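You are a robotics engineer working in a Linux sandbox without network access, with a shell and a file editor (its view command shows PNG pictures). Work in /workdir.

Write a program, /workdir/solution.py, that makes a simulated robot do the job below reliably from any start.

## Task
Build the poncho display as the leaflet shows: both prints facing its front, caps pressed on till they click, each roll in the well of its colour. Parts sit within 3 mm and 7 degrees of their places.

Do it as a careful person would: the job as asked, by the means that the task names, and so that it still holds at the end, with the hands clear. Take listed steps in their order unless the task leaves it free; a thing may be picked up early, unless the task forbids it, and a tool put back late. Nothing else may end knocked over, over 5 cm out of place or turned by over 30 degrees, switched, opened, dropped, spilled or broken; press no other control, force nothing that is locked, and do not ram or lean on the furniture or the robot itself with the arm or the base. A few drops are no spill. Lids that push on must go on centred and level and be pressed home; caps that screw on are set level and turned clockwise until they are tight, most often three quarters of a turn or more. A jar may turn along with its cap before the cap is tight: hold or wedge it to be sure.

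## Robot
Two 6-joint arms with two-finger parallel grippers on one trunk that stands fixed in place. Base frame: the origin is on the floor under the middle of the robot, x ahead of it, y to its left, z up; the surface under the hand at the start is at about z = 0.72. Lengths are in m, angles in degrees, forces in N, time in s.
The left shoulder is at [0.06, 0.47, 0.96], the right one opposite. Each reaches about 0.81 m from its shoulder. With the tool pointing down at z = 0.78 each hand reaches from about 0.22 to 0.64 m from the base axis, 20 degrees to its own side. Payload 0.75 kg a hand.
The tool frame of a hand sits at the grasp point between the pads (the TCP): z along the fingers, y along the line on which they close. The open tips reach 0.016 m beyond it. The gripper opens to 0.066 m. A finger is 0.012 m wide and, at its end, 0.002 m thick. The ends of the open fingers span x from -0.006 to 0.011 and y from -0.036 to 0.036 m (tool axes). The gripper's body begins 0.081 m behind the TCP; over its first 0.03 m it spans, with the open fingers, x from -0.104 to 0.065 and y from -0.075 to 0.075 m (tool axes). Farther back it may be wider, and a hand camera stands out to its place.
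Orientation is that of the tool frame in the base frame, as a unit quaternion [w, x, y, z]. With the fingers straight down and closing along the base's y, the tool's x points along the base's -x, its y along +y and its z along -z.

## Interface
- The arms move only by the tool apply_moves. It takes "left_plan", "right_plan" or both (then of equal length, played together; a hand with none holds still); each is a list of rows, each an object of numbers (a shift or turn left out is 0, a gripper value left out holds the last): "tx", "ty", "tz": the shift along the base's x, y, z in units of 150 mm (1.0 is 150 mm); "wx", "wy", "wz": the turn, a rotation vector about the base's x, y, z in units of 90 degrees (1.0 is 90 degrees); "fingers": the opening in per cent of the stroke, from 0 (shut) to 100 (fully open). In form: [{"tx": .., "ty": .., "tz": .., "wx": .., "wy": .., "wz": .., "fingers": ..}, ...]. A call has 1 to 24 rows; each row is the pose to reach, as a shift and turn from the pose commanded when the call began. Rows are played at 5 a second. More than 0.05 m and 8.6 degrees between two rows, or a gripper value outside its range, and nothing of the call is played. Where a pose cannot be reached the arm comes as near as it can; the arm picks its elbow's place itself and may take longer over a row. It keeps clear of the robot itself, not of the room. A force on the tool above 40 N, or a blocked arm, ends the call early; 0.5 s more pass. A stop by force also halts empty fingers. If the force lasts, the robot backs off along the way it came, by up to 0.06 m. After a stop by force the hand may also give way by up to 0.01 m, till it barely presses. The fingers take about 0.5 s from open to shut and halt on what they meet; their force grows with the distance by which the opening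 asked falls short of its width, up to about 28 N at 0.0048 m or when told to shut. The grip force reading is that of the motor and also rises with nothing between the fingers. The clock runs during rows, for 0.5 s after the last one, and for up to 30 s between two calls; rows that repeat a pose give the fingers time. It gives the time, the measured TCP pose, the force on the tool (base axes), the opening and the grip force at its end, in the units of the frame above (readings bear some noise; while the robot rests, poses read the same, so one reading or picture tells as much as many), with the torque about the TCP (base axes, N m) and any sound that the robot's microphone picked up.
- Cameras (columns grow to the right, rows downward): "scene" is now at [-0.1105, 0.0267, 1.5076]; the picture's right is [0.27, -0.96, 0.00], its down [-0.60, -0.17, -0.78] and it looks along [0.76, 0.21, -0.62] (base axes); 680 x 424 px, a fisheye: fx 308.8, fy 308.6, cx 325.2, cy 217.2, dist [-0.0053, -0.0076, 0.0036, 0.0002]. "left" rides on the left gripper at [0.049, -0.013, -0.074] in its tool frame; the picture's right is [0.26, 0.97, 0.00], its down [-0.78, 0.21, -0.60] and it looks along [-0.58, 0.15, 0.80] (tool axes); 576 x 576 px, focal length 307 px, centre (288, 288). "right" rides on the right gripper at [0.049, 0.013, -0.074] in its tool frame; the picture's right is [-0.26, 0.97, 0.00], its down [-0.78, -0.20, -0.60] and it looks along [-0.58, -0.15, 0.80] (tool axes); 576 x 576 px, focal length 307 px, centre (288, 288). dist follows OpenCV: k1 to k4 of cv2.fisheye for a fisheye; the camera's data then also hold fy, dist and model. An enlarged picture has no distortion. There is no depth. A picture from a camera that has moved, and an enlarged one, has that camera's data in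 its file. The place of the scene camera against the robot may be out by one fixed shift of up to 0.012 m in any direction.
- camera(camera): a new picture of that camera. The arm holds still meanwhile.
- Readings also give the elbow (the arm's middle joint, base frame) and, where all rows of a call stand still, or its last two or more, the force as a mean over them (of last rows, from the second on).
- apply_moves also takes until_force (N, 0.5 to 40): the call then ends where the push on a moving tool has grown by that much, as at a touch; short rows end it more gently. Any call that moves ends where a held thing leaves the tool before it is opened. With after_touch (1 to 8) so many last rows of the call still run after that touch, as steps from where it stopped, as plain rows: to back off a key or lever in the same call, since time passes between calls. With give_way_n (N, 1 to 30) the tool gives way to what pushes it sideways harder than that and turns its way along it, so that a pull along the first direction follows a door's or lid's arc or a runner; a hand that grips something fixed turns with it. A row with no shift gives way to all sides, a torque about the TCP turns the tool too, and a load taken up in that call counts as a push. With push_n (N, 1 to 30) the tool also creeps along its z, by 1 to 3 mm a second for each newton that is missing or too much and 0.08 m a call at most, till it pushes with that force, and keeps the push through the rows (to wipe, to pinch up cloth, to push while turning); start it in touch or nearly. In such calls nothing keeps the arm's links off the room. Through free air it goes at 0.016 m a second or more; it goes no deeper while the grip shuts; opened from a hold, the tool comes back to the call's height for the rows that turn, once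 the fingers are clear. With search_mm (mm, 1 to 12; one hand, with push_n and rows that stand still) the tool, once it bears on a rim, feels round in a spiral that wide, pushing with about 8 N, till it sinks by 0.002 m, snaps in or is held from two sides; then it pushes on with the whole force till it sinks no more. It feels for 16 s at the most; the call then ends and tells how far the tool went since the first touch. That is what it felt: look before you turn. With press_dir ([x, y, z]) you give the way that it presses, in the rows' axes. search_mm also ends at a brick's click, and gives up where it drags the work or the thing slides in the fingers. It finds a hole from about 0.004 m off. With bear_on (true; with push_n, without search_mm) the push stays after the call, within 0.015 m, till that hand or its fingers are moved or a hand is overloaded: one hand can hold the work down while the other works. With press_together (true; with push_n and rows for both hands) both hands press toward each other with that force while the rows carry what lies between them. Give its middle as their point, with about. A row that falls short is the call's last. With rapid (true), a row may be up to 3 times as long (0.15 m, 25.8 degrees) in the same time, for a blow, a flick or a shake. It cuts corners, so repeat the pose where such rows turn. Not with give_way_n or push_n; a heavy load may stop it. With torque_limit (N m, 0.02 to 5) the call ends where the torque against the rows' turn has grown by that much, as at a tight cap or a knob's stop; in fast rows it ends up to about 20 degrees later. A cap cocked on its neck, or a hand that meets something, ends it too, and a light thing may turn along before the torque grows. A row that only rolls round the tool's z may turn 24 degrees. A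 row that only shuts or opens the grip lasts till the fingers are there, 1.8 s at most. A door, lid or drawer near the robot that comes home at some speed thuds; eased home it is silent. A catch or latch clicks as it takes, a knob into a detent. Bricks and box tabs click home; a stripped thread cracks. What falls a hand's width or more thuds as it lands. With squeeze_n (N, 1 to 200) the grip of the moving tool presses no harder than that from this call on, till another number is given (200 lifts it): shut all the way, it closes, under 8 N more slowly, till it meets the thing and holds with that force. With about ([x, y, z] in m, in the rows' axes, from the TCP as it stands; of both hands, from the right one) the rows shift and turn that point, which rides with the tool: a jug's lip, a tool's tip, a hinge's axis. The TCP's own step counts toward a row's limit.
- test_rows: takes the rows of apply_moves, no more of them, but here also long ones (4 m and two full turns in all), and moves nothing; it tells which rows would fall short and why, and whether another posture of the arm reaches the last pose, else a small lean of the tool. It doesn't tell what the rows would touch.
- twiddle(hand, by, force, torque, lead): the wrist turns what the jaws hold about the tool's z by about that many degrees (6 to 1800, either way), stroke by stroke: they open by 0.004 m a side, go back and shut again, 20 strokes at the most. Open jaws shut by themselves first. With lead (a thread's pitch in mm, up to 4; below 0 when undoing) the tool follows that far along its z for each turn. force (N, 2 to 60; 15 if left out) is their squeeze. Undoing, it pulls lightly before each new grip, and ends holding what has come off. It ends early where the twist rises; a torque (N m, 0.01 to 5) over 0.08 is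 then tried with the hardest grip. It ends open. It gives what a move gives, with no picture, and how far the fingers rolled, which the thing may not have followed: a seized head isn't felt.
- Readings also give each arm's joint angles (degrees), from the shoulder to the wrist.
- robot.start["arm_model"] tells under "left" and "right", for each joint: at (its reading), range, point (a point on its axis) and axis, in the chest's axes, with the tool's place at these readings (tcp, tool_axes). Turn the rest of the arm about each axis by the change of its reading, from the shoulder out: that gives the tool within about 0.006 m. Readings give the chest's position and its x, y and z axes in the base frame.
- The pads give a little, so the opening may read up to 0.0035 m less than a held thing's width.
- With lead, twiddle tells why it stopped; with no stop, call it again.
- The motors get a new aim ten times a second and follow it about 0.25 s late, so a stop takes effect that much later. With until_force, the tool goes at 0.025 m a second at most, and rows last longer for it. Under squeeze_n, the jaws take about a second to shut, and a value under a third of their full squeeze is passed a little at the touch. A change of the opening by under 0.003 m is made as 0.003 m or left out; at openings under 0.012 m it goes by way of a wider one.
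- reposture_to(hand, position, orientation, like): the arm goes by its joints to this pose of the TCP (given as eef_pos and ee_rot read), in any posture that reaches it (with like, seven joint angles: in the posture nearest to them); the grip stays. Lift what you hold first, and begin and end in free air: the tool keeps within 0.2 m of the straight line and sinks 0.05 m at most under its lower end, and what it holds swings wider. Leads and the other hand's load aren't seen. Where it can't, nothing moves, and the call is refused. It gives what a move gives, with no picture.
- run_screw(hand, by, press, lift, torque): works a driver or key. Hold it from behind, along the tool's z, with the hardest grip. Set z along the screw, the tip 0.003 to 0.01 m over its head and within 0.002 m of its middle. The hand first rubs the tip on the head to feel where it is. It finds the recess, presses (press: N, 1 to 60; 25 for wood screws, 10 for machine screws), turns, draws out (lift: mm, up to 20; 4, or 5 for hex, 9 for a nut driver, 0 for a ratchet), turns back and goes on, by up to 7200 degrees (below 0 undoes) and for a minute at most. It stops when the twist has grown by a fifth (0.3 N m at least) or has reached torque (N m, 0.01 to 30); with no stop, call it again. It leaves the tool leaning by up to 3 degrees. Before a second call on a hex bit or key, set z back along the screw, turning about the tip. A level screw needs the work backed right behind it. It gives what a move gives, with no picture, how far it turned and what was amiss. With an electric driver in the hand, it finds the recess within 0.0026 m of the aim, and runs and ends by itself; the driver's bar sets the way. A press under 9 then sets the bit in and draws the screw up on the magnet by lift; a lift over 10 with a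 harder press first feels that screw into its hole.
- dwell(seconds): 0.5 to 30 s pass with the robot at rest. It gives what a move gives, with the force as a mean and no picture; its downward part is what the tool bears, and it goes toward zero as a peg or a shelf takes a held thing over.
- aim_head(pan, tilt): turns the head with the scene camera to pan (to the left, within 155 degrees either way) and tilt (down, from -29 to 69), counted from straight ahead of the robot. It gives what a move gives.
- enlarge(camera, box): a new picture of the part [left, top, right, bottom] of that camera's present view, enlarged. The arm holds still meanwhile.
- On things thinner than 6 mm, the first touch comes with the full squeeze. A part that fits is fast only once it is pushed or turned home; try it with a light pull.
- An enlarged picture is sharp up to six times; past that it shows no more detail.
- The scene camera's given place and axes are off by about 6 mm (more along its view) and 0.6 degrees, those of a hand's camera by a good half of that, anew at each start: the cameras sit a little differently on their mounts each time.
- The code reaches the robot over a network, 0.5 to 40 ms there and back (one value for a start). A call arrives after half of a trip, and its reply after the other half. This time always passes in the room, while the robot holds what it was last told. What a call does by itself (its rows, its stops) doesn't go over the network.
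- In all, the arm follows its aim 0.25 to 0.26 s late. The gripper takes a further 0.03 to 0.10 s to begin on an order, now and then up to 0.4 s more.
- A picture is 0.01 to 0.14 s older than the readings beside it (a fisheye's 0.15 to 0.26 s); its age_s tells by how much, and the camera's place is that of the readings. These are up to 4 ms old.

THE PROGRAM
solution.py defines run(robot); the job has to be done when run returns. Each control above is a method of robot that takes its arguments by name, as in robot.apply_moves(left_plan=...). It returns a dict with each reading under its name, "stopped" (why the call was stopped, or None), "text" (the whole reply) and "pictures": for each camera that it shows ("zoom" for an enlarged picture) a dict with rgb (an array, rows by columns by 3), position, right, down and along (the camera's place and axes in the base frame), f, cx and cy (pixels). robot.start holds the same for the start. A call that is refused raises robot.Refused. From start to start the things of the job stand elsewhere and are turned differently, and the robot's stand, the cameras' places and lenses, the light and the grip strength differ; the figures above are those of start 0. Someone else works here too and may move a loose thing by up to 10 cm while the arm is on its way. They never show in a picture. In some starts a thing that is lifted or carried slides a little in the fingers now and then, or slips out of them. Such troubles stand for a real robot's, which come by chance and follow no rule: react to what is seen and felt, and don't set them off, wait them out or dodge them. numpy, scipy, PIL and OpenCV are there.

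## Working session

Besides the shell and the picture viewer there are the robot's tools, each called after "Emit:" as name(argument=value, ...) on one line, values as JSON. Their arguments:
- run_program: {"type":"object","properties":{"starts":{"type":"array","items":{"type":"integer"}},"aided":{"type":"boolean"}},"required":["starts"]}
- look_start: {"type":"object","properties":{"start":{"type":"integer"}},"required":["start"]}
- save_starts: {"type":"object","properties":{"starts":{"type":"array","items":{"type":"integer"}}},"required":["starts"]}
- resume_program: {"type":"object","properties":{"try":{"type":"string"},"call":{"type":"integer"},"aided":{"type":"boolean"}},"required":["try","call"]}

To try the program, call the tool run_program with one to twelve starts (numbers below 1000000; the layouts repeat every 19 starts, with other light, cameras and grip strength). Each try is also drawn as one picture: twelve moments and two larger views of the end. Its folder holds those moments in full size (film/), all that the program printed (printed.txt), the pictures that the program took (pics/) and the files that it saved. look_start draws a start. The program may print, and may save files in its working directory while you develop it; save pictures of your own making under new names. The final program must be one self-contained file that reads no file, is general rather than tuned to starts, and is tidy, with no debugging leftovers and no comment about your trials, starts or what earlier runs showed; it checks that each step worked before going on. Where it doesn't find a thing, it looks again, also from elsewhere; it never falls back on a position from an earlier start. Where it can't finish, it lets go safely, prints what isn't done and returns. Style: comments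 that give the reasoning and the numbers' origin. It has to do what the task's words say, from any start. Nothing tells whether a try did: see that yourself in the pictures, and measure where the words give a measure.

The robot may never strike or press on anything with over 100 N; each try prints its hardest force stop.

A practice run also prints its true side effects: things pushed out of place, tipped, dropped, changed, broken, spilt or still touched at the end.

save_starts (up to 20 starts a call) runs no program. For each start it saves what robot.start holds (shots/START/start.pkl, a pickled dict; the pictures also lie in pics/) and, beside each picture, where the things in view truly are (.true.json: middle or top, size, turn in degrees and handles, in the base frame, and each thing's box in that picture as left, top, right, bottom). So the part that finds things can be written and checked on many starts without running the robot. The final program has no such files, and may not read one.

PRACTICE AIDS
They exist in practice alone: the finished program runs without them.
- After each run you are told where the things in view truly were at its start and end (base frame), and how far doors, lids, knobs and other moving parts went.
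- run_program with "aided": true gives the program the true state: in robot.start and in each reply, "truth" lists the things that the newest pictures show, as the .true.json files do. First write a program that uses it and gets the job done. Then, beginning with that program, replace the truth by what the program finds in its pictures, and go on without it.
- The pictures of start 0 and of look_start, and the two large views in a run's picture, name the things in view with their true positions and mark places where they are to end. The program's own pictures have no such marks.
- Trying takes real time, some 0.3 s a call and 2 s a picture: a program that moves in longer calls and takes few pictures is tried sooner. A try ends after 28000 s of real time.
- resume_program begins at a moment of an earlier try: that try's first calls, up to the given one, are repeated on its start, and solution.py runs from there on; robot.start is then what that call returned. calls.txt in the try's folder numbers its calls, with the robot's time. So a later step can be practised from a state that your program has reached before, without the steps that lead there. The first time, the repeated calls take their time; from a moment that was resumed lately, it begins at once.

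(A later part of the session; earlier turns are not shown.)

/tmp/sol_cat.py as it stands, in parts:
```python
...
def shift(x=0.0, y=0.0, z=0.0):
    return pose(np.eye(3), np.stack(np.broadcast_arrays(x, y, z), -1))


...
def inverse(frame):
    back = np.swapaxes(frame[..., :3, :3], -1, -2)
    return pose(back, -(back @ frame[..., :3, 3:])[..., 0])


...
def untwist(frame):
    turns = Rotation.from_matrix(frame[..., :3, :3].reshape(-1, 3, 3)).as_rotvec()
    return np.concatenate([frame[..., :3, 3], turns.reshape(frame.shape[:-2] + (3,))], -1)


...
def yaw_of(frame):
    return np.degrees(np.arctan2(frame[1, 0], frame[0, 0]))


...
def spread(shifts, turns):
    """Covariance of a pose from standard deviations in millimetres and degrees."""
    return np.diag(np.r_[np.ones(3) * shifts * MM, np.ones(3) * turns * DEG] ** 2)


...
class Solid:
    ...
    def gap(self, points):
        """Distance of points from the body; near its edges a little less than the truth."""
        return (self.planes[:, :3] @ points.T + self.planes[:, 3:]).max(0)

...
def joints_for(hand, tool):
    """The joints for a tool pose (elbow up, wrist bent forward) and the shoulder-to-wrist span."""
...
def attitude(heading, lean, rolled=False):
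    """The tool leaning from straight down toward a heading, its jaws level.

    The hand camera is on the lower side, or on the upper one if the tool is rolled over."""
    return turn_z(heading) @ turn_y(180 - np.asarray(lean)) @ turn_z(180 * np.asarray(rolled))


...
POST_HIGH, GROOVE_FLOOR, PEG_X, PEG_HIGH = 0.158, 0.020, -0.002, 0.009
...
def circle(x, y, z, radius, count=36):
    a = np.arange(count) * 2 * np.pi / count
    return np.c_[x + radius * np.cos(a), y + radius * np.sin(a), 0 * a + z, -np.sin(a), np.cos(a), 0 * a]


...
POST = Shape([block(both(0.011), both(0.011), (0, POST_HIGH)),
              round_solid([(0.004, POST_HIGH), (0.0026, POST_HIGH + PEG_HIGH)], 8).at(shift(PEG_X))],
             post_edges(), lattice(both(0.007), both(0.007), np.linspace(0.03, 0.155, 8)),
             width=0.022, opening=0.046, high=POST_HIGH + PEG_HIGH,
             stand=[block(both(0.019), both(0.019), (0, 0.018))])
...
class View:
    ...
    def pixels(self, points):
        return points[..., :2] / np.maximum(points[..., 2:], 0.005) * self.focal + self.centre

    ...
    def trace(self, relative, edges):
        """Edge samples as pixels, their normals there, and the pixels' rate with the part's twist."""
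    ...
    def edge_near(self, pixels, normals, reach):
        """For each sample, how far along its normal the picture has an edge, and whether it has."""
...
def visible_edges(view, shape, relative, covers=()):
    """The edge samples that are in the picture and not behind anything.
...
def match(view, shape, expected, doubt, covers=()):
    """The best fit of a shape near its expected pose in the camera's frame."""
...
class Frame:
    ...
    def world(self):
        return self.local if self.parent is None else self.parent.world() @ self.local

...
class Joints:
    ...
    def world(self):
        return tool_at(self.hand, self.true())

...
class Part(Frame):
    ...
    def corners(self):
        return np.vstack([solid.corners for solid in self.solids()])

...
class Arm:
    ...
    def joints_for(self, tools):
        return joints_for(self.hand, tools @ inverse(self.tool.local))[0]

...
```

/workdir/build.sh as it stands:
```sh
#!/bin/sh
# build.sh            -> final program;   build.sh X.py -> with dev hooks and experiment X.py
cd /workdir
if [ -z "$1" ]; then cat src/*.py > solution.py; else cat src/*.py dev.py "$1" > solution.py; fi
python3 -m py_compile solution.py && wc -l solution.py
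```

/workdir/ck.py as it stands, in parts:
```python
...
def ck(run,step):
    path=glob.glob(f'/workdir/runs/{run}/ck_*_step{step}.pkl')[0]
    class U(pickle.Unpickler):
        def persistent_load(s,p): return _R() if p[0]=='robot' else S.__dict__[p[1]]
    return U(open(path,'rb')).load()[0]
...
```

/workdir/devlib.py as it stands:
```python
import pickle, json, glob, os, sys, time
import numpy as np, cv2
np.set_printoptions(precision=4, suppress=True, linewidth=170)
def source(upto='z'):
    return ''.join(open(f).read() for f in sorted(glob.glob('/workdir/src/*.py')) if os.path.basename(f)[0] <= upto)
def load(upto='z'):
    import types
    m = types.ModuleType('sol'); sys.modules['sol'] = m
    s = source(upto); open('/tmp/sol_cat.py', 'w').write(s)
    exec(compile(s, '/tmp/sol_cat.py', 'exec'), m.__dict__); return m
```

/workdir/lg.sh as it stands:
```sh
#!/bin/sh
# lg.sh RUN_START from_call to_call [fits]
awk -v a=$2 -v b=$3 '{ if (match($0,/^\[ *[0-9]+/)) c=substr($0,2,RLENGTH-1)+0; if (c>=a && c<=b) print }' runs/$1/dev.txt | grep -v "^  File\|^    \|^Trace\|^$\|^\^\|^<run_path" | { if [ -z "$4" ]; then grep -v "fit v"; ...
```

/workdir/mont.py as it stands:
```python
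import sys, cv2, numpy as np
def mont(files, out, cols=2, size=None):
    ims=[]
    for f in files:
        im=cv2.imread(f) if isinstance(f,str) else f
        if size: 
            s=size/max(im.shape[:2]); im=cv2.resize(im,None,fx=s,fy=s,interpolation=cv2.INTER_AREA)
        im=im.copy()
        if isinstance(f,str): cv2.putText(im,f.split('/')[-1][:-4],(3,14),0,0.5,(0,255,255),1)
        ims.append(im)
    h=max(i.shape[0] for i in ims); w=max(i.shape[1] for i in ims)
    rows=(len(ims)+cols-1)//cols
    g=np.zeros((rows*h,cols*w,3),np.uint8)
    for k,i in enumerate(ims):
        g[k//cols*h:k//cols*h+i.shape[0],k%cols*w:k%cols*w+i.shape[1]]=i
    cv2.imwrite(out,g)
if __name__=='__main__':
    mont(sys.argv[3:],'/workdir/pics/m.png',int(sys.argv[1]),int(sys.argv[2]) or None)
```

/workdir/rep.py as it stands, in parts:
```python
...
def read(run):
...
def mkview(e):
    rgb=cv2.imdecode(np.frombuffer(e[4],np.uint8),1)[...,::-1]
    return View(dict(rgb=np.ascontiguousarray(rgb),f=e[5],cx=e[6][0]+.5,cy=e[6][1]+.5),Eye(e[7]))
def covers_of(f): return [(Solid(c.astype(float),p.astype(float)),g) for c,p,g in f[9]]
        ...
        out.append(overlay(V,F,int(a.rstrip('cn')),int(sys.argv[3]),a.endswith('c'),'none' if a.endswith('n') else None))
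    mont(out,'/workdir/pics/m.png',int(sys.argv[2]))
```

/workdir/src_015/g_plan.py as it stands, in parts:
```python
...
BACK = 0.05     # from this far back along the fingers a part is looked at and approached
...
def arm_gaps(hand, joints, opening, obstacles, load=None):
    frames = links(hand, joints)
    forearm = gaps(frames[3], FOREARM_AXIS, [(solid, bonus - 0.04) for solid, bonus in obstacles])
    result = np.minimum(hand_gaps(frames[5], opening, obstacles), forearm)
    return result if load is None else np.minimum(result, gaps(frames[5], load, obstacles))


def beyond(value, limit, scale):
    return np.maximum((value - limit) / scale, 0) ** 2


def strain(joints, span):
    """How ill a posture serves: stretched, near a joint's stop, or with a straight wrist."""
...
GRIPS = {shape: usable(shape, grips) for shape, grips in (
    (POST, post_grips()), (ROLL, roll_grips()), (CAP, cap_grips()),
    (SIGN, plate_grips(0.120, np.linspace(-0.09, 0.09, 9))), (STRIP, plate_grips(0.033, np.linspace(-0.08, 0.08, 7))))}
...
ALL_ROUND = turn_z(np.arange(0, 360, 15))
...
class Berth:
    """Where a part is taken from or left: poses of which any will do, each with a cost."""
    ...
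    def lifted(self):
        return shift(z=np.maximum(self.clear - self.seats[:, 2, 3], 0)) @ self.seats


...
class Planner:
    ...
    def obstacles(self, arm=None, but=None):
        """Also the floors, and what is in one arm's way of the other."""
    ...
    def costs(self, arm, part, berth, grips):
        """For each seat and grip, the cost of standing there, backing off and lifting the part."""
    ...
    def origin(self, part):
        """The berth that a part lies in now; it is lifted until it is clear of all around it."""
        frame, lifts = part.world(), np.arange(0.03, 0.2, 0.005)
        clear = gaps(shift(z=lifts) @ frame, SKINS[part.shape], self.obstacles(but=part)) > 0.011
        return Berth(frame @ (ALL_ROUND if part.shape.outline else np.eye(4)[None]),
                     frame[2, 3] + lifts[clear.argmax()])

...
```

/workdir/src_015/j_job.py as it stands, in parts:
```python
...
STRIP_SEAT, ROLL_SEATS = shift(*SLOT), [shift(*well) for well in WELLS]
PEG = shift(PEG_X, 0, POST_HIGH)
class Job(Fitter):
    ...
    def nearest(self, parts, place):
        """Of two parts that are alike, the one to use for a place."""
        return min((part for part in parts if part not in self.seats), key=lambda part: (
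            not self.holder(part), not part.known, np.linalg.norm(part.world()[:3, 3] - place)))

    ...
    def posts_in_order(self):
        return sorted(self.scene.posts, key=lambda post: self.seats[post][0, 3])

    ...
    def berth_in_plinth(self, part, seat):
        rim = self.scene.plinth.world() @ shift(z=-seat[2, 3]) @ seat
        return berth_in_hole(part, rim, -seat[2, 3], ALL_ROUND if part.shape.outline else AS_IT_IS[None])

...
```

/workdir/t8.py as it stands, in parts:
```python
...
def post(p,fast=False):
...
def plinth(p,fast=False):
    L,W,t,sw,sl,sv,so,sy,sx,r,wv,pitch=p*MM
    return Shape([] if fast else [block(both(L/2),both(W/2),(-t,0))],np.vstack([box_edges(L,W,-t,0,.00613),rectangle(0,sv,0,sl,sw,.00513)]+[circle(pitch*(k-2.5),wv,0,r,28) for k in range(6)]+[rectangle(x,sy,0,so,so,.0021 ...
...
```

```bash
cd /workdir; cat > a12.py <<'E'
from rep import *
V,F,M=read('015_start46')
v=mkview(V[63]); f=[f for f in F if f[1]==63 and f[2]=='post'][0]
exp,cov=f[4],covers_of(f); outs=[]
def md(T): x=untwist(T); return np.r_[x[:3]*1e3,np.degrees(x[3:])].round(1)
for name,d in [('orig',f[5]),('hole',spread((.8,.8,4),(1.2,1.2,1.2))),('tight',spread((.8,.8,.8),(1.2,1.2,1.2)))]:
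    m=match(v,POST,exp,d,cov); print(name,m.count,round(m.share,2),round(m.merit,2),md(inverse(exp)@m.relative))
    E=visible_edges(v,POST,m.relative,cov); p,n,_=v.trace(m.relative,E); miss,ok=v.edge_near(p,n,2); ok&=np.abs(miss)<1
    k=3; im=cv2.resize(v.rgb,None,fx=k,fy=k,interpolation=cv2.INTER_CUBIC)
    for (x,y),o in zip((p+.5)*k-.5,ok): cv2.circle(im,(int(x),int(y)),2,(0,255,255) if o else (255,0,255),-1)
    x0=int(p[:,0].min()*k)-40; outs.append(im[0:1400,x0:x0+520,::-1])
cv2.imwrite('pics/m.png',np.hstack(outs)); print(v.size,v.focal)
E
python3 a12.py
```

```text
orig 155 0.74 0.71 [-0.  -2.7 -8.1  0.8  0.1  3.4]
hole 160 0.66 0.66 [-0.4 -0.1 -0.2 -0.6 -0.1  0.2]
tight 160 0.66 0.66 [-0.3 -0.2 -0.3 -0.5 -0.1  0. ]
[576 576] 361.9
```

View /workdir/pics/m.png

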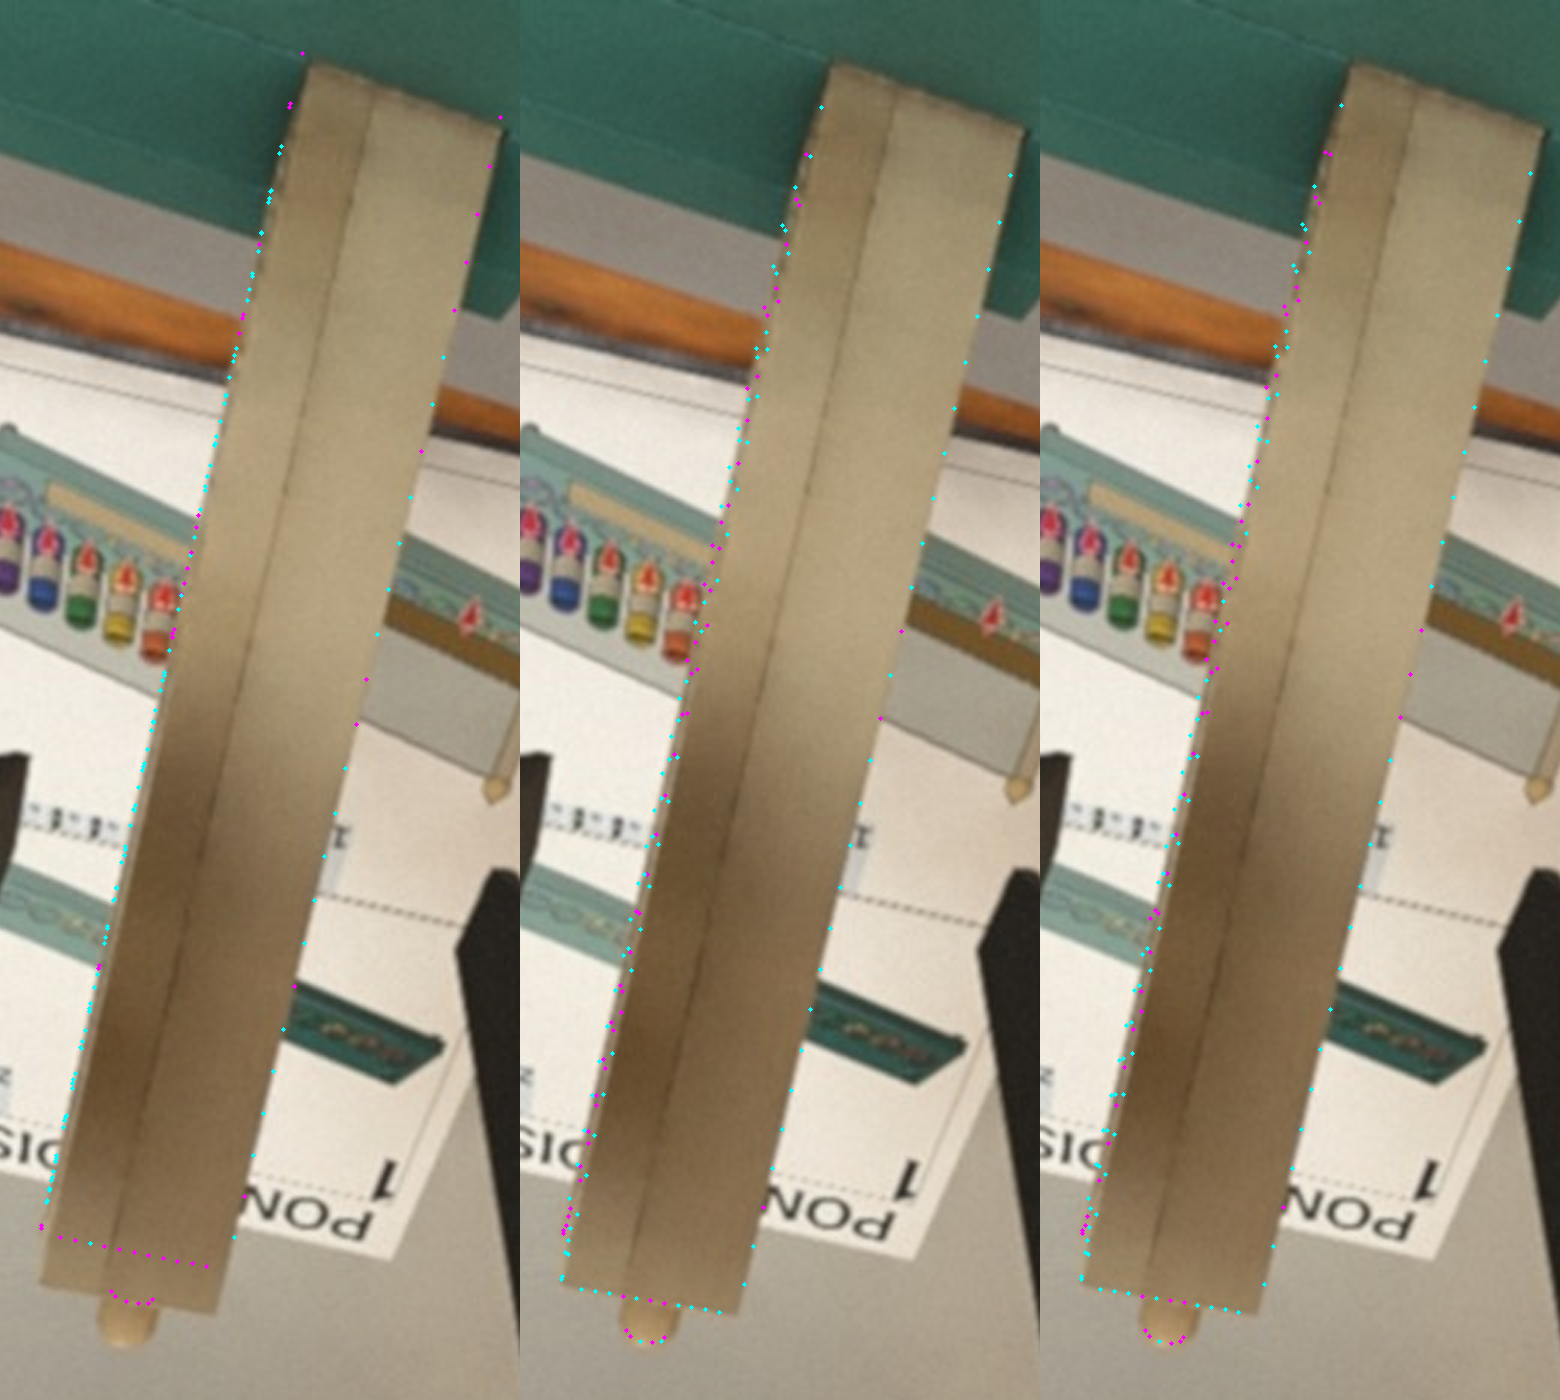

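```bash
cd /workdir; cat ck.py; cat > a13.py <<'E'
from ck import *
def desc(g): return f"x{g[0,3]*1e3:.0f} z{g[2,3]*1e3:.0f} l{np.degrees(np.arccos(np.clip(-g[2,2],-1,1))):.0f}{'r' if g[2,0]>1e-6 else ''}"
def table(j,part,berth,n=6):
    pl=j.planner; grips,lik=GRIPS[part.shape]
    for arm in j.scene.arms:
        seated=berth.seats[:,None]@grips; st=np.stack([seated,seated@shift(z=-BACK),berth.lifted()[:,None]@grips]); q,sp=joints_for(arm.hand,st)
        c=pl.costs(arm,part,berth,grips); s=strain(q,sp).max(0); print(arm.hand,'best',c.min().round(1),'min span',sp.max(0).min().round(3))
        for g in np.argsort(sp.max(0).min(0))[:n] if not np.isfinite(c.min()) else np.argsort(c.min(0))[:n]:
            k=c[:,g].argmin() if np.isfinite(c[:,g].min()) else (s[:,g].argmin() if np.isfinite(s[:,g].min()) else sp.max(0)[:,g].argmin())
            print('   ',desc(grips[g]),'cost',c[k,g].round(1),'strain',s[k,g].round(1),'span',sp[:,k,g].round(3),'q',np.degrees(q[0,k,g]).round(),'gap',(arm_gaps(arm.hand,q[:,k,g],part.shape.opening,pl.obstacles(but=part))*1e3).round(1))
if __name__=='__main__':
    j=ck('015_start42',10); sc=j.scene; post=j.posts_in_order()[0]; top=post.world()@PEG; cap=j.nearest(sc.caps,top[:3,3]); print(top[:3,3],cap.world()[:3,3])
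    print('goal'); table(j,cap,Berth(top @ ALL_ROUND, top[2, 3] + PEG_HIGH + 0.014)); print('origin'); table(j,cap,j.planner.origin(cap),12)
E
./build.sh; python3 a13.py; grep -n "STEP\|LEG\|HOOK\|BURDEN" runs/015_start38/dev.txt | cut -c1-130 | sed -n '/fit_strip/,$p' | grep -v "LEG strip" | head -60
```

```text
"""load a checkpoint into the current source"""
from devlib import *
S=load('z'); globals().update({k:v for k,v in S.__dict__.items() if not k.startswith('__')})
class _R:
    class Refused(Exception): pass
def ck(run,step):
    path=glob.glob(f'/workdir/runs/{run}/ck_*_step{step}.pkl')[0]
    class U(pickle.Unpickler):
        def persistent_load(s,p): return _R() if p[0]=='robot' else S.__dict__[p[1]]
    return U(open(path,'rb')).load()[0]
def desc(g): return f"x{g[0,3]*1e3:.0f} z{g[2,3]*1e3:.0f} l{np.degrees(np.arccos(np.clip(-g[2,2],-1,1))):.0f} h{np.degrees(np.arctan2(g[1,2],g[0,2])):.0f}{'r' if g[2,0]>1e-6 else ''}"
def table(j,arm,part,berth,grips):
    seated=berth.seats[:,None]@grips
    stages=np.stack([seated,seated@shift(z=-BACK),berth.lifted()[:,None]@grips])
    joints,span=joints_for(arm.hand,stages); st=strain(joints,span).max(0)
    obs=j.planner.obstacles(but=part)
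    gap=np.min([arm_gaps(arm.hand,s.reshape(-1,6),part.shape.opening,obs).reshape(st.shape) for s in joints],0)
    return st,gap,span.max(0),joints
2376 solution.py
[0.535  0.1382 0.9066] [0.3439 0.0816 0.727 ]
goal
left best 0.0 min span 0.433
    x-8 z17 l50r cost 0.0 strain 0.0 span [0.508 0.502 0.513] q [20. 36. 77. 56. 59. 84.] gap [16.  30.  24.6]
    x-5 z21 l50 cost 0.0 strain 0.0 span [0.51  0.504 0.515] q [ 20.  36.  77.  56.  59. -96.] gap [16.  30.  24.6]
    x-7 z19 l40r cost 0.0 strain 0.0 span [0.522 0.52  0.528] q [23. 36. 72. 42. 61. 96.] gap [16.  30.  24.8]
    x-3 z22 l40 cost 0.0 strain 0.0 span [0.525 0.522 0.53 ] q [ 23.  36.  71.  42.  61. -83.] gap [16.  30.  24.8]
    x-6 z19 l30r cost 0.0 strain 0.0 span [0.539 0.541 0.546] q [ 26.  37.  65.  29.  65. 107.] gap [16.  30.  25.5]
    x-2 z22 l30 cost 0.1 strain 0.1 span [0.542 0.544 0.548] q [ 26.  37.  64.  29.  66. -72.] gap [16.  30.  25.5]
right best inf min span 0.621
    x-8 z17 l50r cost inf strain inf span [0.618 0.586 0.621] q [  54.   70.   11.   -8.   49. -170.] gap [ 7.6 30.  22.8]
    x-5 z21 l50 cost inf strain inf span [0.621 0.59  0.625] q [54. 70. 11. -8. 49. 10.] gap [ 6.6 30.  22. ]
    x-7 z19 l40r cost inf strain inf span [0.646 0.623 0.651] q [  53.   68.   11.   -6.   60. -172.] gap [ 2.8 30.  17.7]
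    x-3 z22 l40 cost inf strain inf span [0.651 0.628 0.655] q [53. 68. 11. -6. 61.  8.] gap [ 5.4 30.  16.6]
    x-6 z19 l30r cost inf strain inf span [0.679 0.665 0.684] q [  53.   67.   11.   -4.   71. -173.] gap [13.5 30.  17.7]
    x-2 z22 l30 cost inf strain inf span [0.684 0.67  0.689] q [53. 67. 11. -4. 72.  7.] gap [15.8 30.  19. ]
origin
left best inf min span 0.333
    x-8 z17 l50r cost inf strain 0.0 span [0.41  0.392 0.404] q [ 36.  44. 106.  84.  46.  40.] gap [-15.6 -14.1 -10.5]
    x-5 z21 l50 cost inf strain 0.0 span [0.449 0.443 0.445] q [  35.   48.   95.   67.   57. -135.] gap [-13.1 -14.1 -12.1]
    x-7 z19 l40r cost inf strain 0.0 span [0.448 0.441 0.445] q [38. 45. 96. 57. 50. 55.] gap [-14.   -8.5 -14. ]
    x-3 z22 l40 cost inf strain 0.0 span [0.448 0.441 0.445] q [  38.   45.   96.   57.   50. -124.] gap [ -8.5 -10.7  -8.4]
    x-6 z19 l30r cost inf strain 0.0 span [0.45  0.444 0.449] q [41. 43. 95. 44. 45. 68.] gap [-12.4  -2.1 -12.3]
    x-2 z22 l30 cost inf strain 0.0 span [0.451 0.445 0.449] q [  42.   42.   95.   44.   45. -111.] gap [-1.1 -6.5  6.8]
    x-5 z20 l20r cost inf strain 0.0 span [0.457 0.452 0.456] q [45. 41. 93. 29. 43. 84.] gap [-13.4  11.9  -7.6]
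    x-0 z21 l20 cost inf strain 0.0 span [0.458 0.453 0.457] q [ 46.  41.  93.  29.  43. -95.] gap [-1.5 13.4  6.7]
    x-4 z19 l10r cost inf strain 0.0 span [0.467 0.464 0.466] q [ 49.  42.  91.  14.  45. 100.] gap [-9.9 12.9  4.6]
    x1 z20 l10 cost inf strain 0.0 span [0.468 0.466 0.468] q [ 50.  42.  90.  14.  45. -79.] gap [-0.9 12.9  6.6]
    x-3 z19 l0 cost inf strain 0.0 span [0.48 0.48 0.48] q [ 53.  43.  87.   0.  50. 113.] gap [-1.5 10.7  4.9]
    x2 z19 l0 cost inf strain 0.0 span [0.482 0.483 0.482] q [ 54.  44.  86.   0.  50. -66.] gap [-2.1 10.7  6.3]
right best inf min span 0.469
    x-8 z17 l50r cost inf strain 0.4 span [0.501 0.47  0.497] q [ 73.  55.  80. -82.  32. -68.] gap [-11.1 -38.8  -5.7]
    x-5 z21 l50 cost inf strain 0.4 span [0.503 0.472 0.499] q [ 73.  55.  79. -81.  32. 110.] gap [1.7 4.7 7.5]
    x-7 z19 l40r cost inf strain 0.4 span [0.516 0.49  0.514] q [ 71.  54.  74. -55.  31. -96.] gap [ -1.8 -16.3  -1.8]
    x-3 z22 l40 cost inf strain 0.4 span [0.519 0.492 0.516] q [ 71.  54.  73. -53.  31.  82.] gap [ 1.7 15.6  7.4]
    x-6 z19 l30r cost inf strain 0.3 span [0.531 0.509 0.529] q [ 58.  55.  69.  28.  34. 127.] gap [-0.2  4.   5.7]
    x-2 z22 l30 cost inf strain 0.3 span [0.534 0.512 0.533] q [ 58.  55.  68.  28.  35. -52.] gap [-2.4  4.   5.4]
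    x-5 z20 l20r cost inf strain 0.7 span [0.55  0.534 0.55 ] q [ 61.  57.  61.   7.  43. 162.] gap [-1.9  9.4  2.1]
    x-0 z21 l20 cost inf strain 0.8 span [0.553 0.536 0.553] q [63. 57. 59. -2. 44.  4.] gap [-2.1 13.5  5.1]
    x-4 z19 l10r cost inf strain 8.9 span [0.584 0.577 0.584] q [ 62.  65.  42.   2.  63. 166.] gap [-1.  10.   2.2]
    x1 z20 l10 cost inf strain 17.6 span [0.588 0.58  0.588] q [63. 67. 39. -1. 65.  3.] gap [-0.  12.9  5. ]
    x-3 z19 l0 cost inf strain inf span [0.619 0.62  0.619] q [  63.   80.   11.   -0.   89. -177.] gap [-1.3  9.8  5.5]
    x2 z19 l0 cost inf strain inf span [0.619 0.62  0.619] q [  63.   80.   11.   -0.   89. -177.] gap [-1.3  9.8  5.5]
580:[270   431s] STEP 11 fit_strip []
657:[308   498s] STEP 12 place_plinth []
658:[309   498s] BURDEN [0.485, 0.005] 87 1.3 0.0s cpu
659:[309   498s] BURDEN [0.454, -0.001] 89 0.2 0.0s cpu
660:[309   498s] HOOK left well 125 cost inf x2 z3 lean10 head0 0.0s cpu
661:[309   498s] HOOK left well 75 cost inf x2 z3 lean10 head0 0.0s cpu
662:[309   498s] HOOK right well -125 cost 1.6 x-0 z2 lean34 head105 0.1s cpu
663:[309   498s] HOOK right well -75 cost inf x2 z3 lean10 head0 0.0s cpu
664:[309   498s] HOOK left well 125 cost inf x2 z3 lean10 head0 0.0s cpu
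665:[309   498s] HOOK left well 75 cost inf x2 z3 lean10 head0 0.0s cpu
666:[309   498s] HOOK right well -125 cost 1.4 x-0 z2 lean34 head105 0.1s cpu
667:[309   498s] HOOK right well -75 cost inf x2 z3 lean10 head0 0.0s cpu
668:[309   498s] HOOK right well 25 cost inf x2 z3 lean10 head0 0.0s cpu
669:[309   498s] HOOK left well -25 cost inf x2 z3 lean10 head0 0.0s cpu
670:[309   498s] HOOK right well -25 cost inf x2 z3 lean10 head0 0.0s cpu
671:[309   498s] HOOK left well 25 cost inf x2 z3 lean10 head0 0.0s cpu
688:[312   504s] BURDEN [0.485, 0.005] 87 1.3 0.0s cpu
690:[312   504s] LEG red roll cost 4.5 left rest [x-0 z62 lean40 head15] -> [x0 z75 lean52 head0] 1.2s cpu
691:[312   504s] LEG orange roll cost 6.7 left rest [x0 z62 lean15 head-15] -> [x0 z87 lean40 head0] 0.9s cpu
692:[312   504s] LEG yellow roll cost 13.0 left rest [x0 z75 lean15 head-150] -> [x0 z87 lean15 head0 rolled] 0.8s cpu
693:[312   504s] LEG green roll cost 7.3 left home [x-0 z87 lean15 head30 rolled] 0.3s cpu
694:[312   504s] LEG blue roll cost 6.3 left home [x-0 z87 lean52 head-90] 0.4s cpu
695:[312   504s] LEG purple roll cost 3.1 left home [x-0 z87 lean40 head-105] 0.5s cpu
696:[312   504s] STEP 13 fit_roll [2]
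698:[313   504s] LEG yellow roll cost 13.0 left rest [x0 z75 lean15 head-150] -> [x0 z87 lean15 head0 rolled] 0.9s cpu
724:[332   546s] LEG yellow roll cost 8.5 right home [x-0 z87 lean28 head105 rolled] 0.5s cpu
795:[364   602s] STEP 14 fit_roll [1]
797:[365   602s] LEG orange roll cost 7.2 left rest [x0 z62 lean15 head-0] -> [x0 z87 lean40 head0] 0.9s cpu
823:[383   637s] LEG orange roll cost 3.2 right home [x-0 z75 lean52 head105] 0.3s cpu
874:[406   680s] STEP 15 fit_roll [0]
876:[407   680s] LEG red roll cost 5.1 left rest [x-0 z62 lean0 head-1] -> [x0 z87 lean40 head0] 0.9s cpu
902:[425   712s] LEG red roll cost 1.2 right home [x-0 z62 lean40 head105] 0.4s cpu
953:[448   762s] STEP 16 fit_roll [3]
955:[449   762s] LEG green roll cost inf  0.4s cpu
972:[452   766s] LEG green roll cost inf  0.3s cpu
989:[455   769s] LEG green roll cost inf  0.3s cpu
1006:[458   773s] LEG green roll cost inf  0.4s cpu
1023:[461   776s] LEG green roll cost inf  0.3s cpu
1040:[464   780s] LEG green roll cost inf  0.3s cpu
1057:[466   784s] STEP 17 withdraw []
1060:[468   789s] STEP 18 fit_roll [4]
1062:[469   789s] LEG blue roll cost 5.9 left home [x-0 z87 lean52 head-90] 0.4s cpu
1112:[490   822s] STEP 19 fit_roll [5]
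1114:[491   822s] LEG purple roll cost 2.3 left home [x-0 z62 lean40 head-135] 0.3s cpu
1164:[512   852s] STEP 20 fit_roll [3]
1166:[513   852s] LEG green roll cost inf  0.4s cpu
1183:[516   856s] LEG green roll cost inf  0.4s cpu
1200:[519   860s] LEG green roll cost inf  0.6s cpu
1217:[522   863s] LEG green roll cost inf  0.7s cpu
1234:[525   867s] LEG green roll cost inf  0.4s cpu
1251:[528   871s] LEG green roll cost inf  0.5s cpu
1268:[530   875s] STEP 21 withdraw []
1271:[532   881s] STEP 22 withdraw []
1273:[533   881s] STEP 23 inspect []
```

```bash
cd /workdir; cat > a14.py <<'E'
from a13 import *
j=ck('015_start38',17); sc=j.scene; pl=j.planner; roll=j.rolls[3]; print(sc.plinth.world()[:3,3],yaw_of(sc.plinth.world()))
berth=j.berth_in_plinth(roll,ROLL_SEATS[3])
grips=np.array([shift(z=h)@attitude(0,l,r)@shift(z=-s) for h,s in ((.062,0),(.075,0),(.087,0),(.087,.006)) for l in (0,8,15,22,28,34,40,46,52,58,64,76) for r in (False,True)])
for opening in (.058,.048,.044):
  for arm in sc.arms:
    seated=berth.seats[:,None]@grips; st=np.stack([seated,seated@shift(z=-BACK),berth.lifted()[:,None]@grips]); q,sp=joints_for(arm.hand,st); s=strain(q,sp).max(0)
    ok=np.isfinite(s); gap=np.full(s.shape,-1.); 
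    gap[ok]=np.min([arm_gaps(arm.hand,x[ok],opening,pl.obstacles(but=roll)) for x in q],0)
    c=s+beyond(-gap,-.014,.005)+berth.costs[:,None]
    for f in np.argsort(c.ravel())[:3]:
        k,g=np.unravel_index(f,c.shape); T=seated[k,g]
        print(opening,arm.hand,desc(grips[g]),'head',np.degrees(np.arctan2(T[1,2],T[0,2])).round(),'rel',berth.costs[k],'strain',s[k,g].round(1),'gap',(gap[k,g]*1e3).round(1))
E
python3 a14.py; ./lg.sh 015_start52 0 700 | grep -B9 -A3 "TROUBLE" | grep -v "LEG strip\|BURDEN" | cut -c1-150; grep -A8 TROUBLE runs/015_start52/dev.txt | grep "line\|Trouble:" | cut -c1-100
```

```text
[0.4839 0.0049 0.7689] 87.454524405317
0.058 left x-4 z92 l40 head -107.0 rel 0.0 strain 1.6 gap 1.2
0.058 left x-5 z90 l64r head -107.0 rel 0.0 strain 1.4 gap 0.4
0.058 left x-5 z90 l64 head -107.0 rel 0.0 strain 1.4 gap 0.4
0.058 right x-3 z92 l34 head 42.0 rel 0.0 strain 0.2 gap -2.3
0.058 right x-3 z92 l28 head 57.0 rel 0.0 strain 1.4 gap -1.3
0.058 right x-4 z92 l40 head 72.0 rel 0.0 strain 0.1 gap -2.5
0.048 left x-3 z92 l28r head -3.0 rel 2.25 strain 0.5 gap 4.0
0.048 left x-3 z92 l34 head -107.0 rel 2.25 strain 2.2 gap 6.4
0.048 left x-3 z92 l34r head -107.0 rel 2.25 strain 2.2 gap 6.4
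0.048 right x-4 z92 l40 head 72.0 rel 0.0 strain 0.1 gap -2.2
0.048 right x0 z87 l40 head 72.0 rel 0.0 strain 0.1 gap -2.4
0.048 right x0 z87 l34 head 57.0 rel 0.0 strain 0.4 gap -2.4
0.044 left x-3 z92 l34 head -107.0 rel 2.25 strain 2.2 gap 8.3
0.044 left x-3 z92 l34r head -107.0 rel 2.25 strain 2.2 gap 8.3
0.044 left x-2 z93 l22r head -3.0 rel 2.25 strain 1.4 gap 6.6
0.044 right x-3 z92 l34r head 27.0 rel 0.0 strain 0.6 gap -1.7
0.044 right x-4 z92 l40 head 72.0 rel 0.0 strain 0.1 gap -2.4
0.044 right x0 z87 l40 head 72.0 rel 0.0 strain 0.1 gap -2.4
[322 522s] STEP 11 fit_strip []
[323 522s] SITS strip False [3. 201.9 -28.4 0.3 0.7 179.2]
[324 526s] r move 4.7s to [0.279,-0.411,1.094] err [0.2 -0.7 -0.3] w=54.1 F=[6.0,3.0,5.4]
[326 533s] l move 6.5s to [0.391,0.13,0.804] err [0.1 0.3 -0.2] w=25.9 F=[-7.1,5.7,4.7]
[328 533s] CONFIRM strip 144
[330 536s] reposture left 0.8s moved [0. -0.7 -0.3]
[331 537s] reposture right 0.7s moved [0. -0.1 0. ]
[331 537s] l move 4.2s to [0.39,0.102,0.762] err [-12.3 -24.4 12.4] w=25.9 F=[1.2,-1.9,-2.8]
[331 537s] TROUBLE ~~~~~~^^^^^^^^^^^^^^^^^^^^^^^^^^^^^^^^^^^^^^^^^
[332 538s] GRIP left 38 -> 37.9
[333 540s] l move 2.0s to [0.378,0.097,0.803] err [-0.8 -0.1 -0.4] w=37.9 F=[9.0,-7.2,-7.6]
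[335 540s] CONFIRM red roll -39
--
[453 702s] LEG yellow roll cost 11.2 left home [x-4 z90 lean52 head-0]
[453 702s] LEG green roll cost 7.2 left home [x-0 z87 lean15 head45 rolled]
[453 702s] LEG blue roll cost 3.7 left home [x-0 z75 lean52 head-75]
[453 702s] LEG purple roll cost 1.3 left home [x-0 z62 lean40 head-90]
[453 702s] STEP 13 fit_roll [1]
[455 702s] CONFIRM plinth 27
[455 702s] SITS orange roll False [329.4 -72.9 -21.2 0.5 0.5 -90. ]
[455 702s] LEG orange roll cost 12.2 left rest [x0 z75 lean28 head30] -> [x0 z87 lean15 head0 rolled]
[456 711s] r move 9.5s to [0.279,-0.411,1.094] err [-0.3 0.1 -0. ] w=0.0 F=[5.8,1.7,1.7]
[456 711s] TROUBLE 65,in bring
[457 714s] GRIP left 12 -> 12.0
[458 716s] l move 1.9s to [0.516,0.171,0.876] err [0.3 -0.4 1. ] w=12.0 F=[0.7,-0.4,-6.3]
[460 716s] CONFIRM plinth 27
  File "solution.py", line 969, in glide
  File "solution.py", line 2426, in _follow2
  File "solution.py", line 953, in follow
  File "solution.py", line 1768, in take
  File "solution.py", line 1645, in travel
```

```bash
cd /workdir; ./lg.sh 015_start52 326 375 f | grep -v "BURDEN" | cut -c1-150 | head -70
```

```text
[326 533s] l move 6.5s to [0.391,0.13,0.804] err [0.1 0.3 -0.2] w=25.9 F=[-7.1,5.7,4.7]
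[328 533s] fit v133 s strip n=191 share=0.97 d=[-0.2 -0. -0.2 0.2 -0.2 -0.1] 0.3s
[328 533s] fit v132 l strip n=147 share=0.87 d=[0.7 0.3 -0.3 -0. 0.5 0.5] 0.1s
[328 533s] CONFIRM strip 144
[330 536s] reposture left 0.8s moved [0. -0.7 -0.3]
[331 537s] reposture right 0.7s moved [0. -0.1 0. ]
[331 537s] l move 4.2s to [0.39,0.102,0.762] err [-12.3 -24.4 12.4] w=25.9 F=[1.2,-1.9,-2.8]
[331 537s] TROUBLE ~~~~~~^^^^^^^^^^^^^^^^^^^^^^^^^^^^^^^^^^^^^^^^^
[332 538s] GRIP left 38 -> 37.9
[333 540s] l move 2.0s to [0.378,0.097,0.803] err [-0.8 -0.1 -0.4] w=37.9 F=[9.0,-7.2,-7.6]
[334 540s] fit v134 s plinth n=101 share=0.61 d=[-0.1 0.2 -0.1 -0.1 -0. -0.1] 0.0s
[334 540s] fit v134 s red roll n=93 share=0.04 d=[-0.1 0.2 0. -0. 0. -0. ] 0.0s
[335 540s] fit v135 s red roll n=96 share=0.10 d=[-4.8 -0.9 -0.1 0.1 0.1 0. ] 0.2s
[335 540s] fit v135 s red roll n=99 share=0.13 d=[-11.5 -10.5 -0.1 0. -0.1 -0. ] 0.2s
[335 540s] CONFIRM red roll -39
[335 540s] LOSE red roll at [0.406,0.289,0.729] yaw -0 tilt 0
[337 548s] l move 7.3s to [0.279,0.411,1.094] err [-0.8 0.3 0.4] w=37.9 F=[-0.5,-0.2,-6.2]
[338 548s] fit v136 s red roll n=148 share=0.10 d=[-0.8 1.2 9.9 -0.4 -0.6 0. ] 0.2s
[338 548s] fit v136 s red roll n=148 share=0.14 d=[-19.1 -4.9 -7.4 -0.4 1.5 0. ] 0.1s
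[338 548s] CONFIRM red roll -59
[340 548s] fit v138 s red roll n=148 share=0.15 d=[0. 4.3 0. -0.1 0.1 -0. ] 0.1s
[340 548s] fit v138 s red roll n=144 share=0.13 d=[-0.8 -1.9 0. 0. 0.1 0. ] 0.1s
[341 548s] fit v139 s red roll n=144 share=0.13 d=[-1.4 -1.4 -0. -0.3 -0.1 -0. ] 0.2s
[341 548s] fit v139 s red roll n=144 share=0.15 d=[3.5 1.4 0.1 0. 0.1 0. ] 0.1s
[342 548s] fit v140 s red roll n=144 share=0.16 d=[-0. 0.4 0. 0.1 0. 0. ] 0.2s
[342 548s] fit v140 s red roll n=144 share=0.15 d=[2.8 5.1 0.1 0.1 0.1 0. ] 0.1s
[342 548s] FIND red roll not found
[343 548s] fit v141 s red roll n=162 share=0.73 d=[-1.6 -0. -0.3 -6.9 -9.2 0. ] 0.8s
[343 548s] fit v141 s red roll n=162 share=0.73 d=[-3.2 0.6 4.4 -6.8 -9. 0. ] 0.6s
[343 548s] fit v141 s red roll n=162 share=0.74 d=[-3.8 0.3 0.9 1.1 -6.7 -0. ] 0.7s
[343 548s] fit v141 s red roll n=160 share=0.75 d=[-0.1 0.1 -0. 0. 0. 0. ] 0.0s
[343 548s] fit v141 s red roll n=166 share=0.87 d=[-0.6 -0.3 1.9 -0.5 1. 0. ] 0.0s
[343 548s] CONFIRM red roll 61
[343 548s] FIND red roll at [0.407,0.294,0.763] yaw 78 tilt 98
[343 548s] SITS strip False [3.2 201.8 -28.7 -0.3 1. 179.6]
[343 548s] LEG strip cost 14.7 left shift [x-27 z33 lean0 head-172] -> [x80 z33 lean44 head180]
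[345 559s] l move 11.2s to [0.39,0.075,0.812] err [-0.1 0.2 0.3] w=25.9 F=[-8.6,12.4,0.8]
[347 559s] fit v143 s strip n=205 share=0.97 d=[0.2 0.4 -0.2 0.1 -0.2 -0.2] 0.4s
[347 559s] fit v142 l strip n=145 share=0.93 d=[-0.1 0.7 -0.5 -0.3 0.2 0.2] 0.1s
[347 559s] CONFIRM strip 159
[348 561s] l move 2.7s to [0.391,0.076,0.761] err [0.1 1.5 -1.8] w=25.9 F=[1.8,-2.7,3.2]
[349 563s] GRIP left 0 -> 3.8
[350 564s] l move 1.9s to [0.391,0.077,0.794] err [0.3 0.9 -1.3] w=3.8 F=[1.8,-1.4,-7.5]
[352 564s] fit v145 s strip n=180 share=0.97 d=[-0.4 0.5 -0.1 0.6 0. 0. ] 0.3s
[352 564s] fit v144 l strip n=53 share=0.96 d=[-0.1 -1. -0.2 -0.3 -0. -0.1] 0.1s
[352 564s] fit v145 s strip n=180 share=0.97 d=[-0.4 0.5 -0.1 0.6 0. 0. ] 0.3s
[352 564s] fit v144 l strip n=53 share=0.96 d=[-0.1 -1. -0.2 -0.3 -0. -0.1] 0.1s
[352 564s] CONFIRM strip 108 grip [x-28 z31 lean0 head-104] [27.8 0.4 31.1]
[354 575s] l move 10.3s to [0.356,0.321,0.79] err [0.6 0.7 -0.1] w=3.8 F=[2.8,-0.7,2.9]
[356 575s] fit v147 s strip n=159 share=0.85 d=[2.7 -0.9 0.9 -0.7 0.3 -0.4] 0.3s
[356 575s] fit v146 l strip n=52 share=0.96 d=[0.1 0.5 -0.4 0.1 -0.1 0.2] 0.1s
[356 575s] fit v147 s strip n=160 share=0.83 d=[1. -0.1 2.1 -0.9 -0.9 0.4] 0.3s
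[356 575s] fit v146 l strip n=52 share=0.94 d=[0.1 0.3 -0.7 0.1 0. -0.1] 0.1s
[356 575s] CONFIRM strip 80 grip [x-30 z31 lean0 head53 rolled] [29.8 0.5 30.9]
[357 578s] l move 2.8s to [0.355,0.319,0.758] err [0.1 -0.5 2.3] w=3.8 F=[-8.5,5.7,12.3]
[358 579s] GRIP left 10 -> 9.8
[360 587s] l move 8.1s to [0.356,0.428,0.762] err [-1.3 -1. -0.4] w=9.8 F=[-6.7,-2.6,5.1]
[361 588s] GRIP left 0 -> 3.8
[362 590s] l move 2.0s to [0.356,0.427,0.792] err [1.2 1.5 0.7] w=3.8 F=[7.0,1.7,-7.5]
[364 590s] fit v149 s strip n=206 share=0.95 d=[-0.9 -0.4 2.7 -0.6 0.5 -0.4] 0.3s
[364 590s] fit v148 l strip n=35 share=0.90 d=[-0.7 0.7 0.3 0.1 0.2 -0. ] 0.1s
[364 590s] fit v149 s strip n=206 share=0.95 d=[-1.3 0.1 3.5 -0.6 0.7 -0.5] 0.2s
[364 590s] fit v148 l strip n=35 share=0.90 d=[-0.3 0.4 -0.5 0.1 0.1 0.1] 0.1s
[364 590s] CONFIRM strip 93 grip [x79 z31 lean44 head180] [-35.7 0.3 77. ]
[364 590s] LEG strip cost 11.8 left shift [x79 z31 lean44 head180] -> [x80 z33 lean44 head180]
[365 592s] l move 2.4s to [0.355,0.428,0.79] err [-0.7 0.8 0.2] w=3.8 F=[3.5,0.9,2.4]
[367 592s] fit v151 s strip n=206 share=0.93 d=[0. -0.2 -0.3 -0.2 -0.2 0.1] 0.2s
[367 592s] fit v150 l strip n=35 share=0.89 d=[-0.8 0.9 0.4 0.1 0.3 -0.1] 0.1s
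[367 592s] fit v151 s strip n=208 share=0.93 d=[0.1 -0.2 -0.4 -0.2 -0.3 0.1] 0.2s
[367 592s] fit v150 l strip n=35 share=0.89 d=[-0.8 0.9 0.4 0.1 0.3 -0.1] 0.1s
```

```bash
cd /workdir; cat > a15.py <<'E'
from rep import *
run=sys.argv[1]; V,F,M=read(run); outs=[]
for a in sys.argv[2:]:
    no=int(a); v=mkview(V[no]); f=[f for f in F if f[1]==no][0]; k=900/v.size[0]
    im=cv2.resize(v.rgb,None,fx=k,fy=k,interpolation=cv2.INTER_CUBIC); im=(255*(im/255)**.55).astype(np.uint8)
    for s,g in covers_of(f):
        if abs(g-.0025)<1e-6 and (s.corners[:,2]>.02).all():
            p=(v.pixels(s.corners)+.5)*k; cv2.polylines(im,[cv2.convexHull(p.astype(np.int32))],True,(0,255,0),1)
    outs.append(im[...,::-1])
cv2.imwrite('pics/m.png',np.hstack(outs))
E
python3 a15.py 015_start52 133 135
```

```text
(no output)
```

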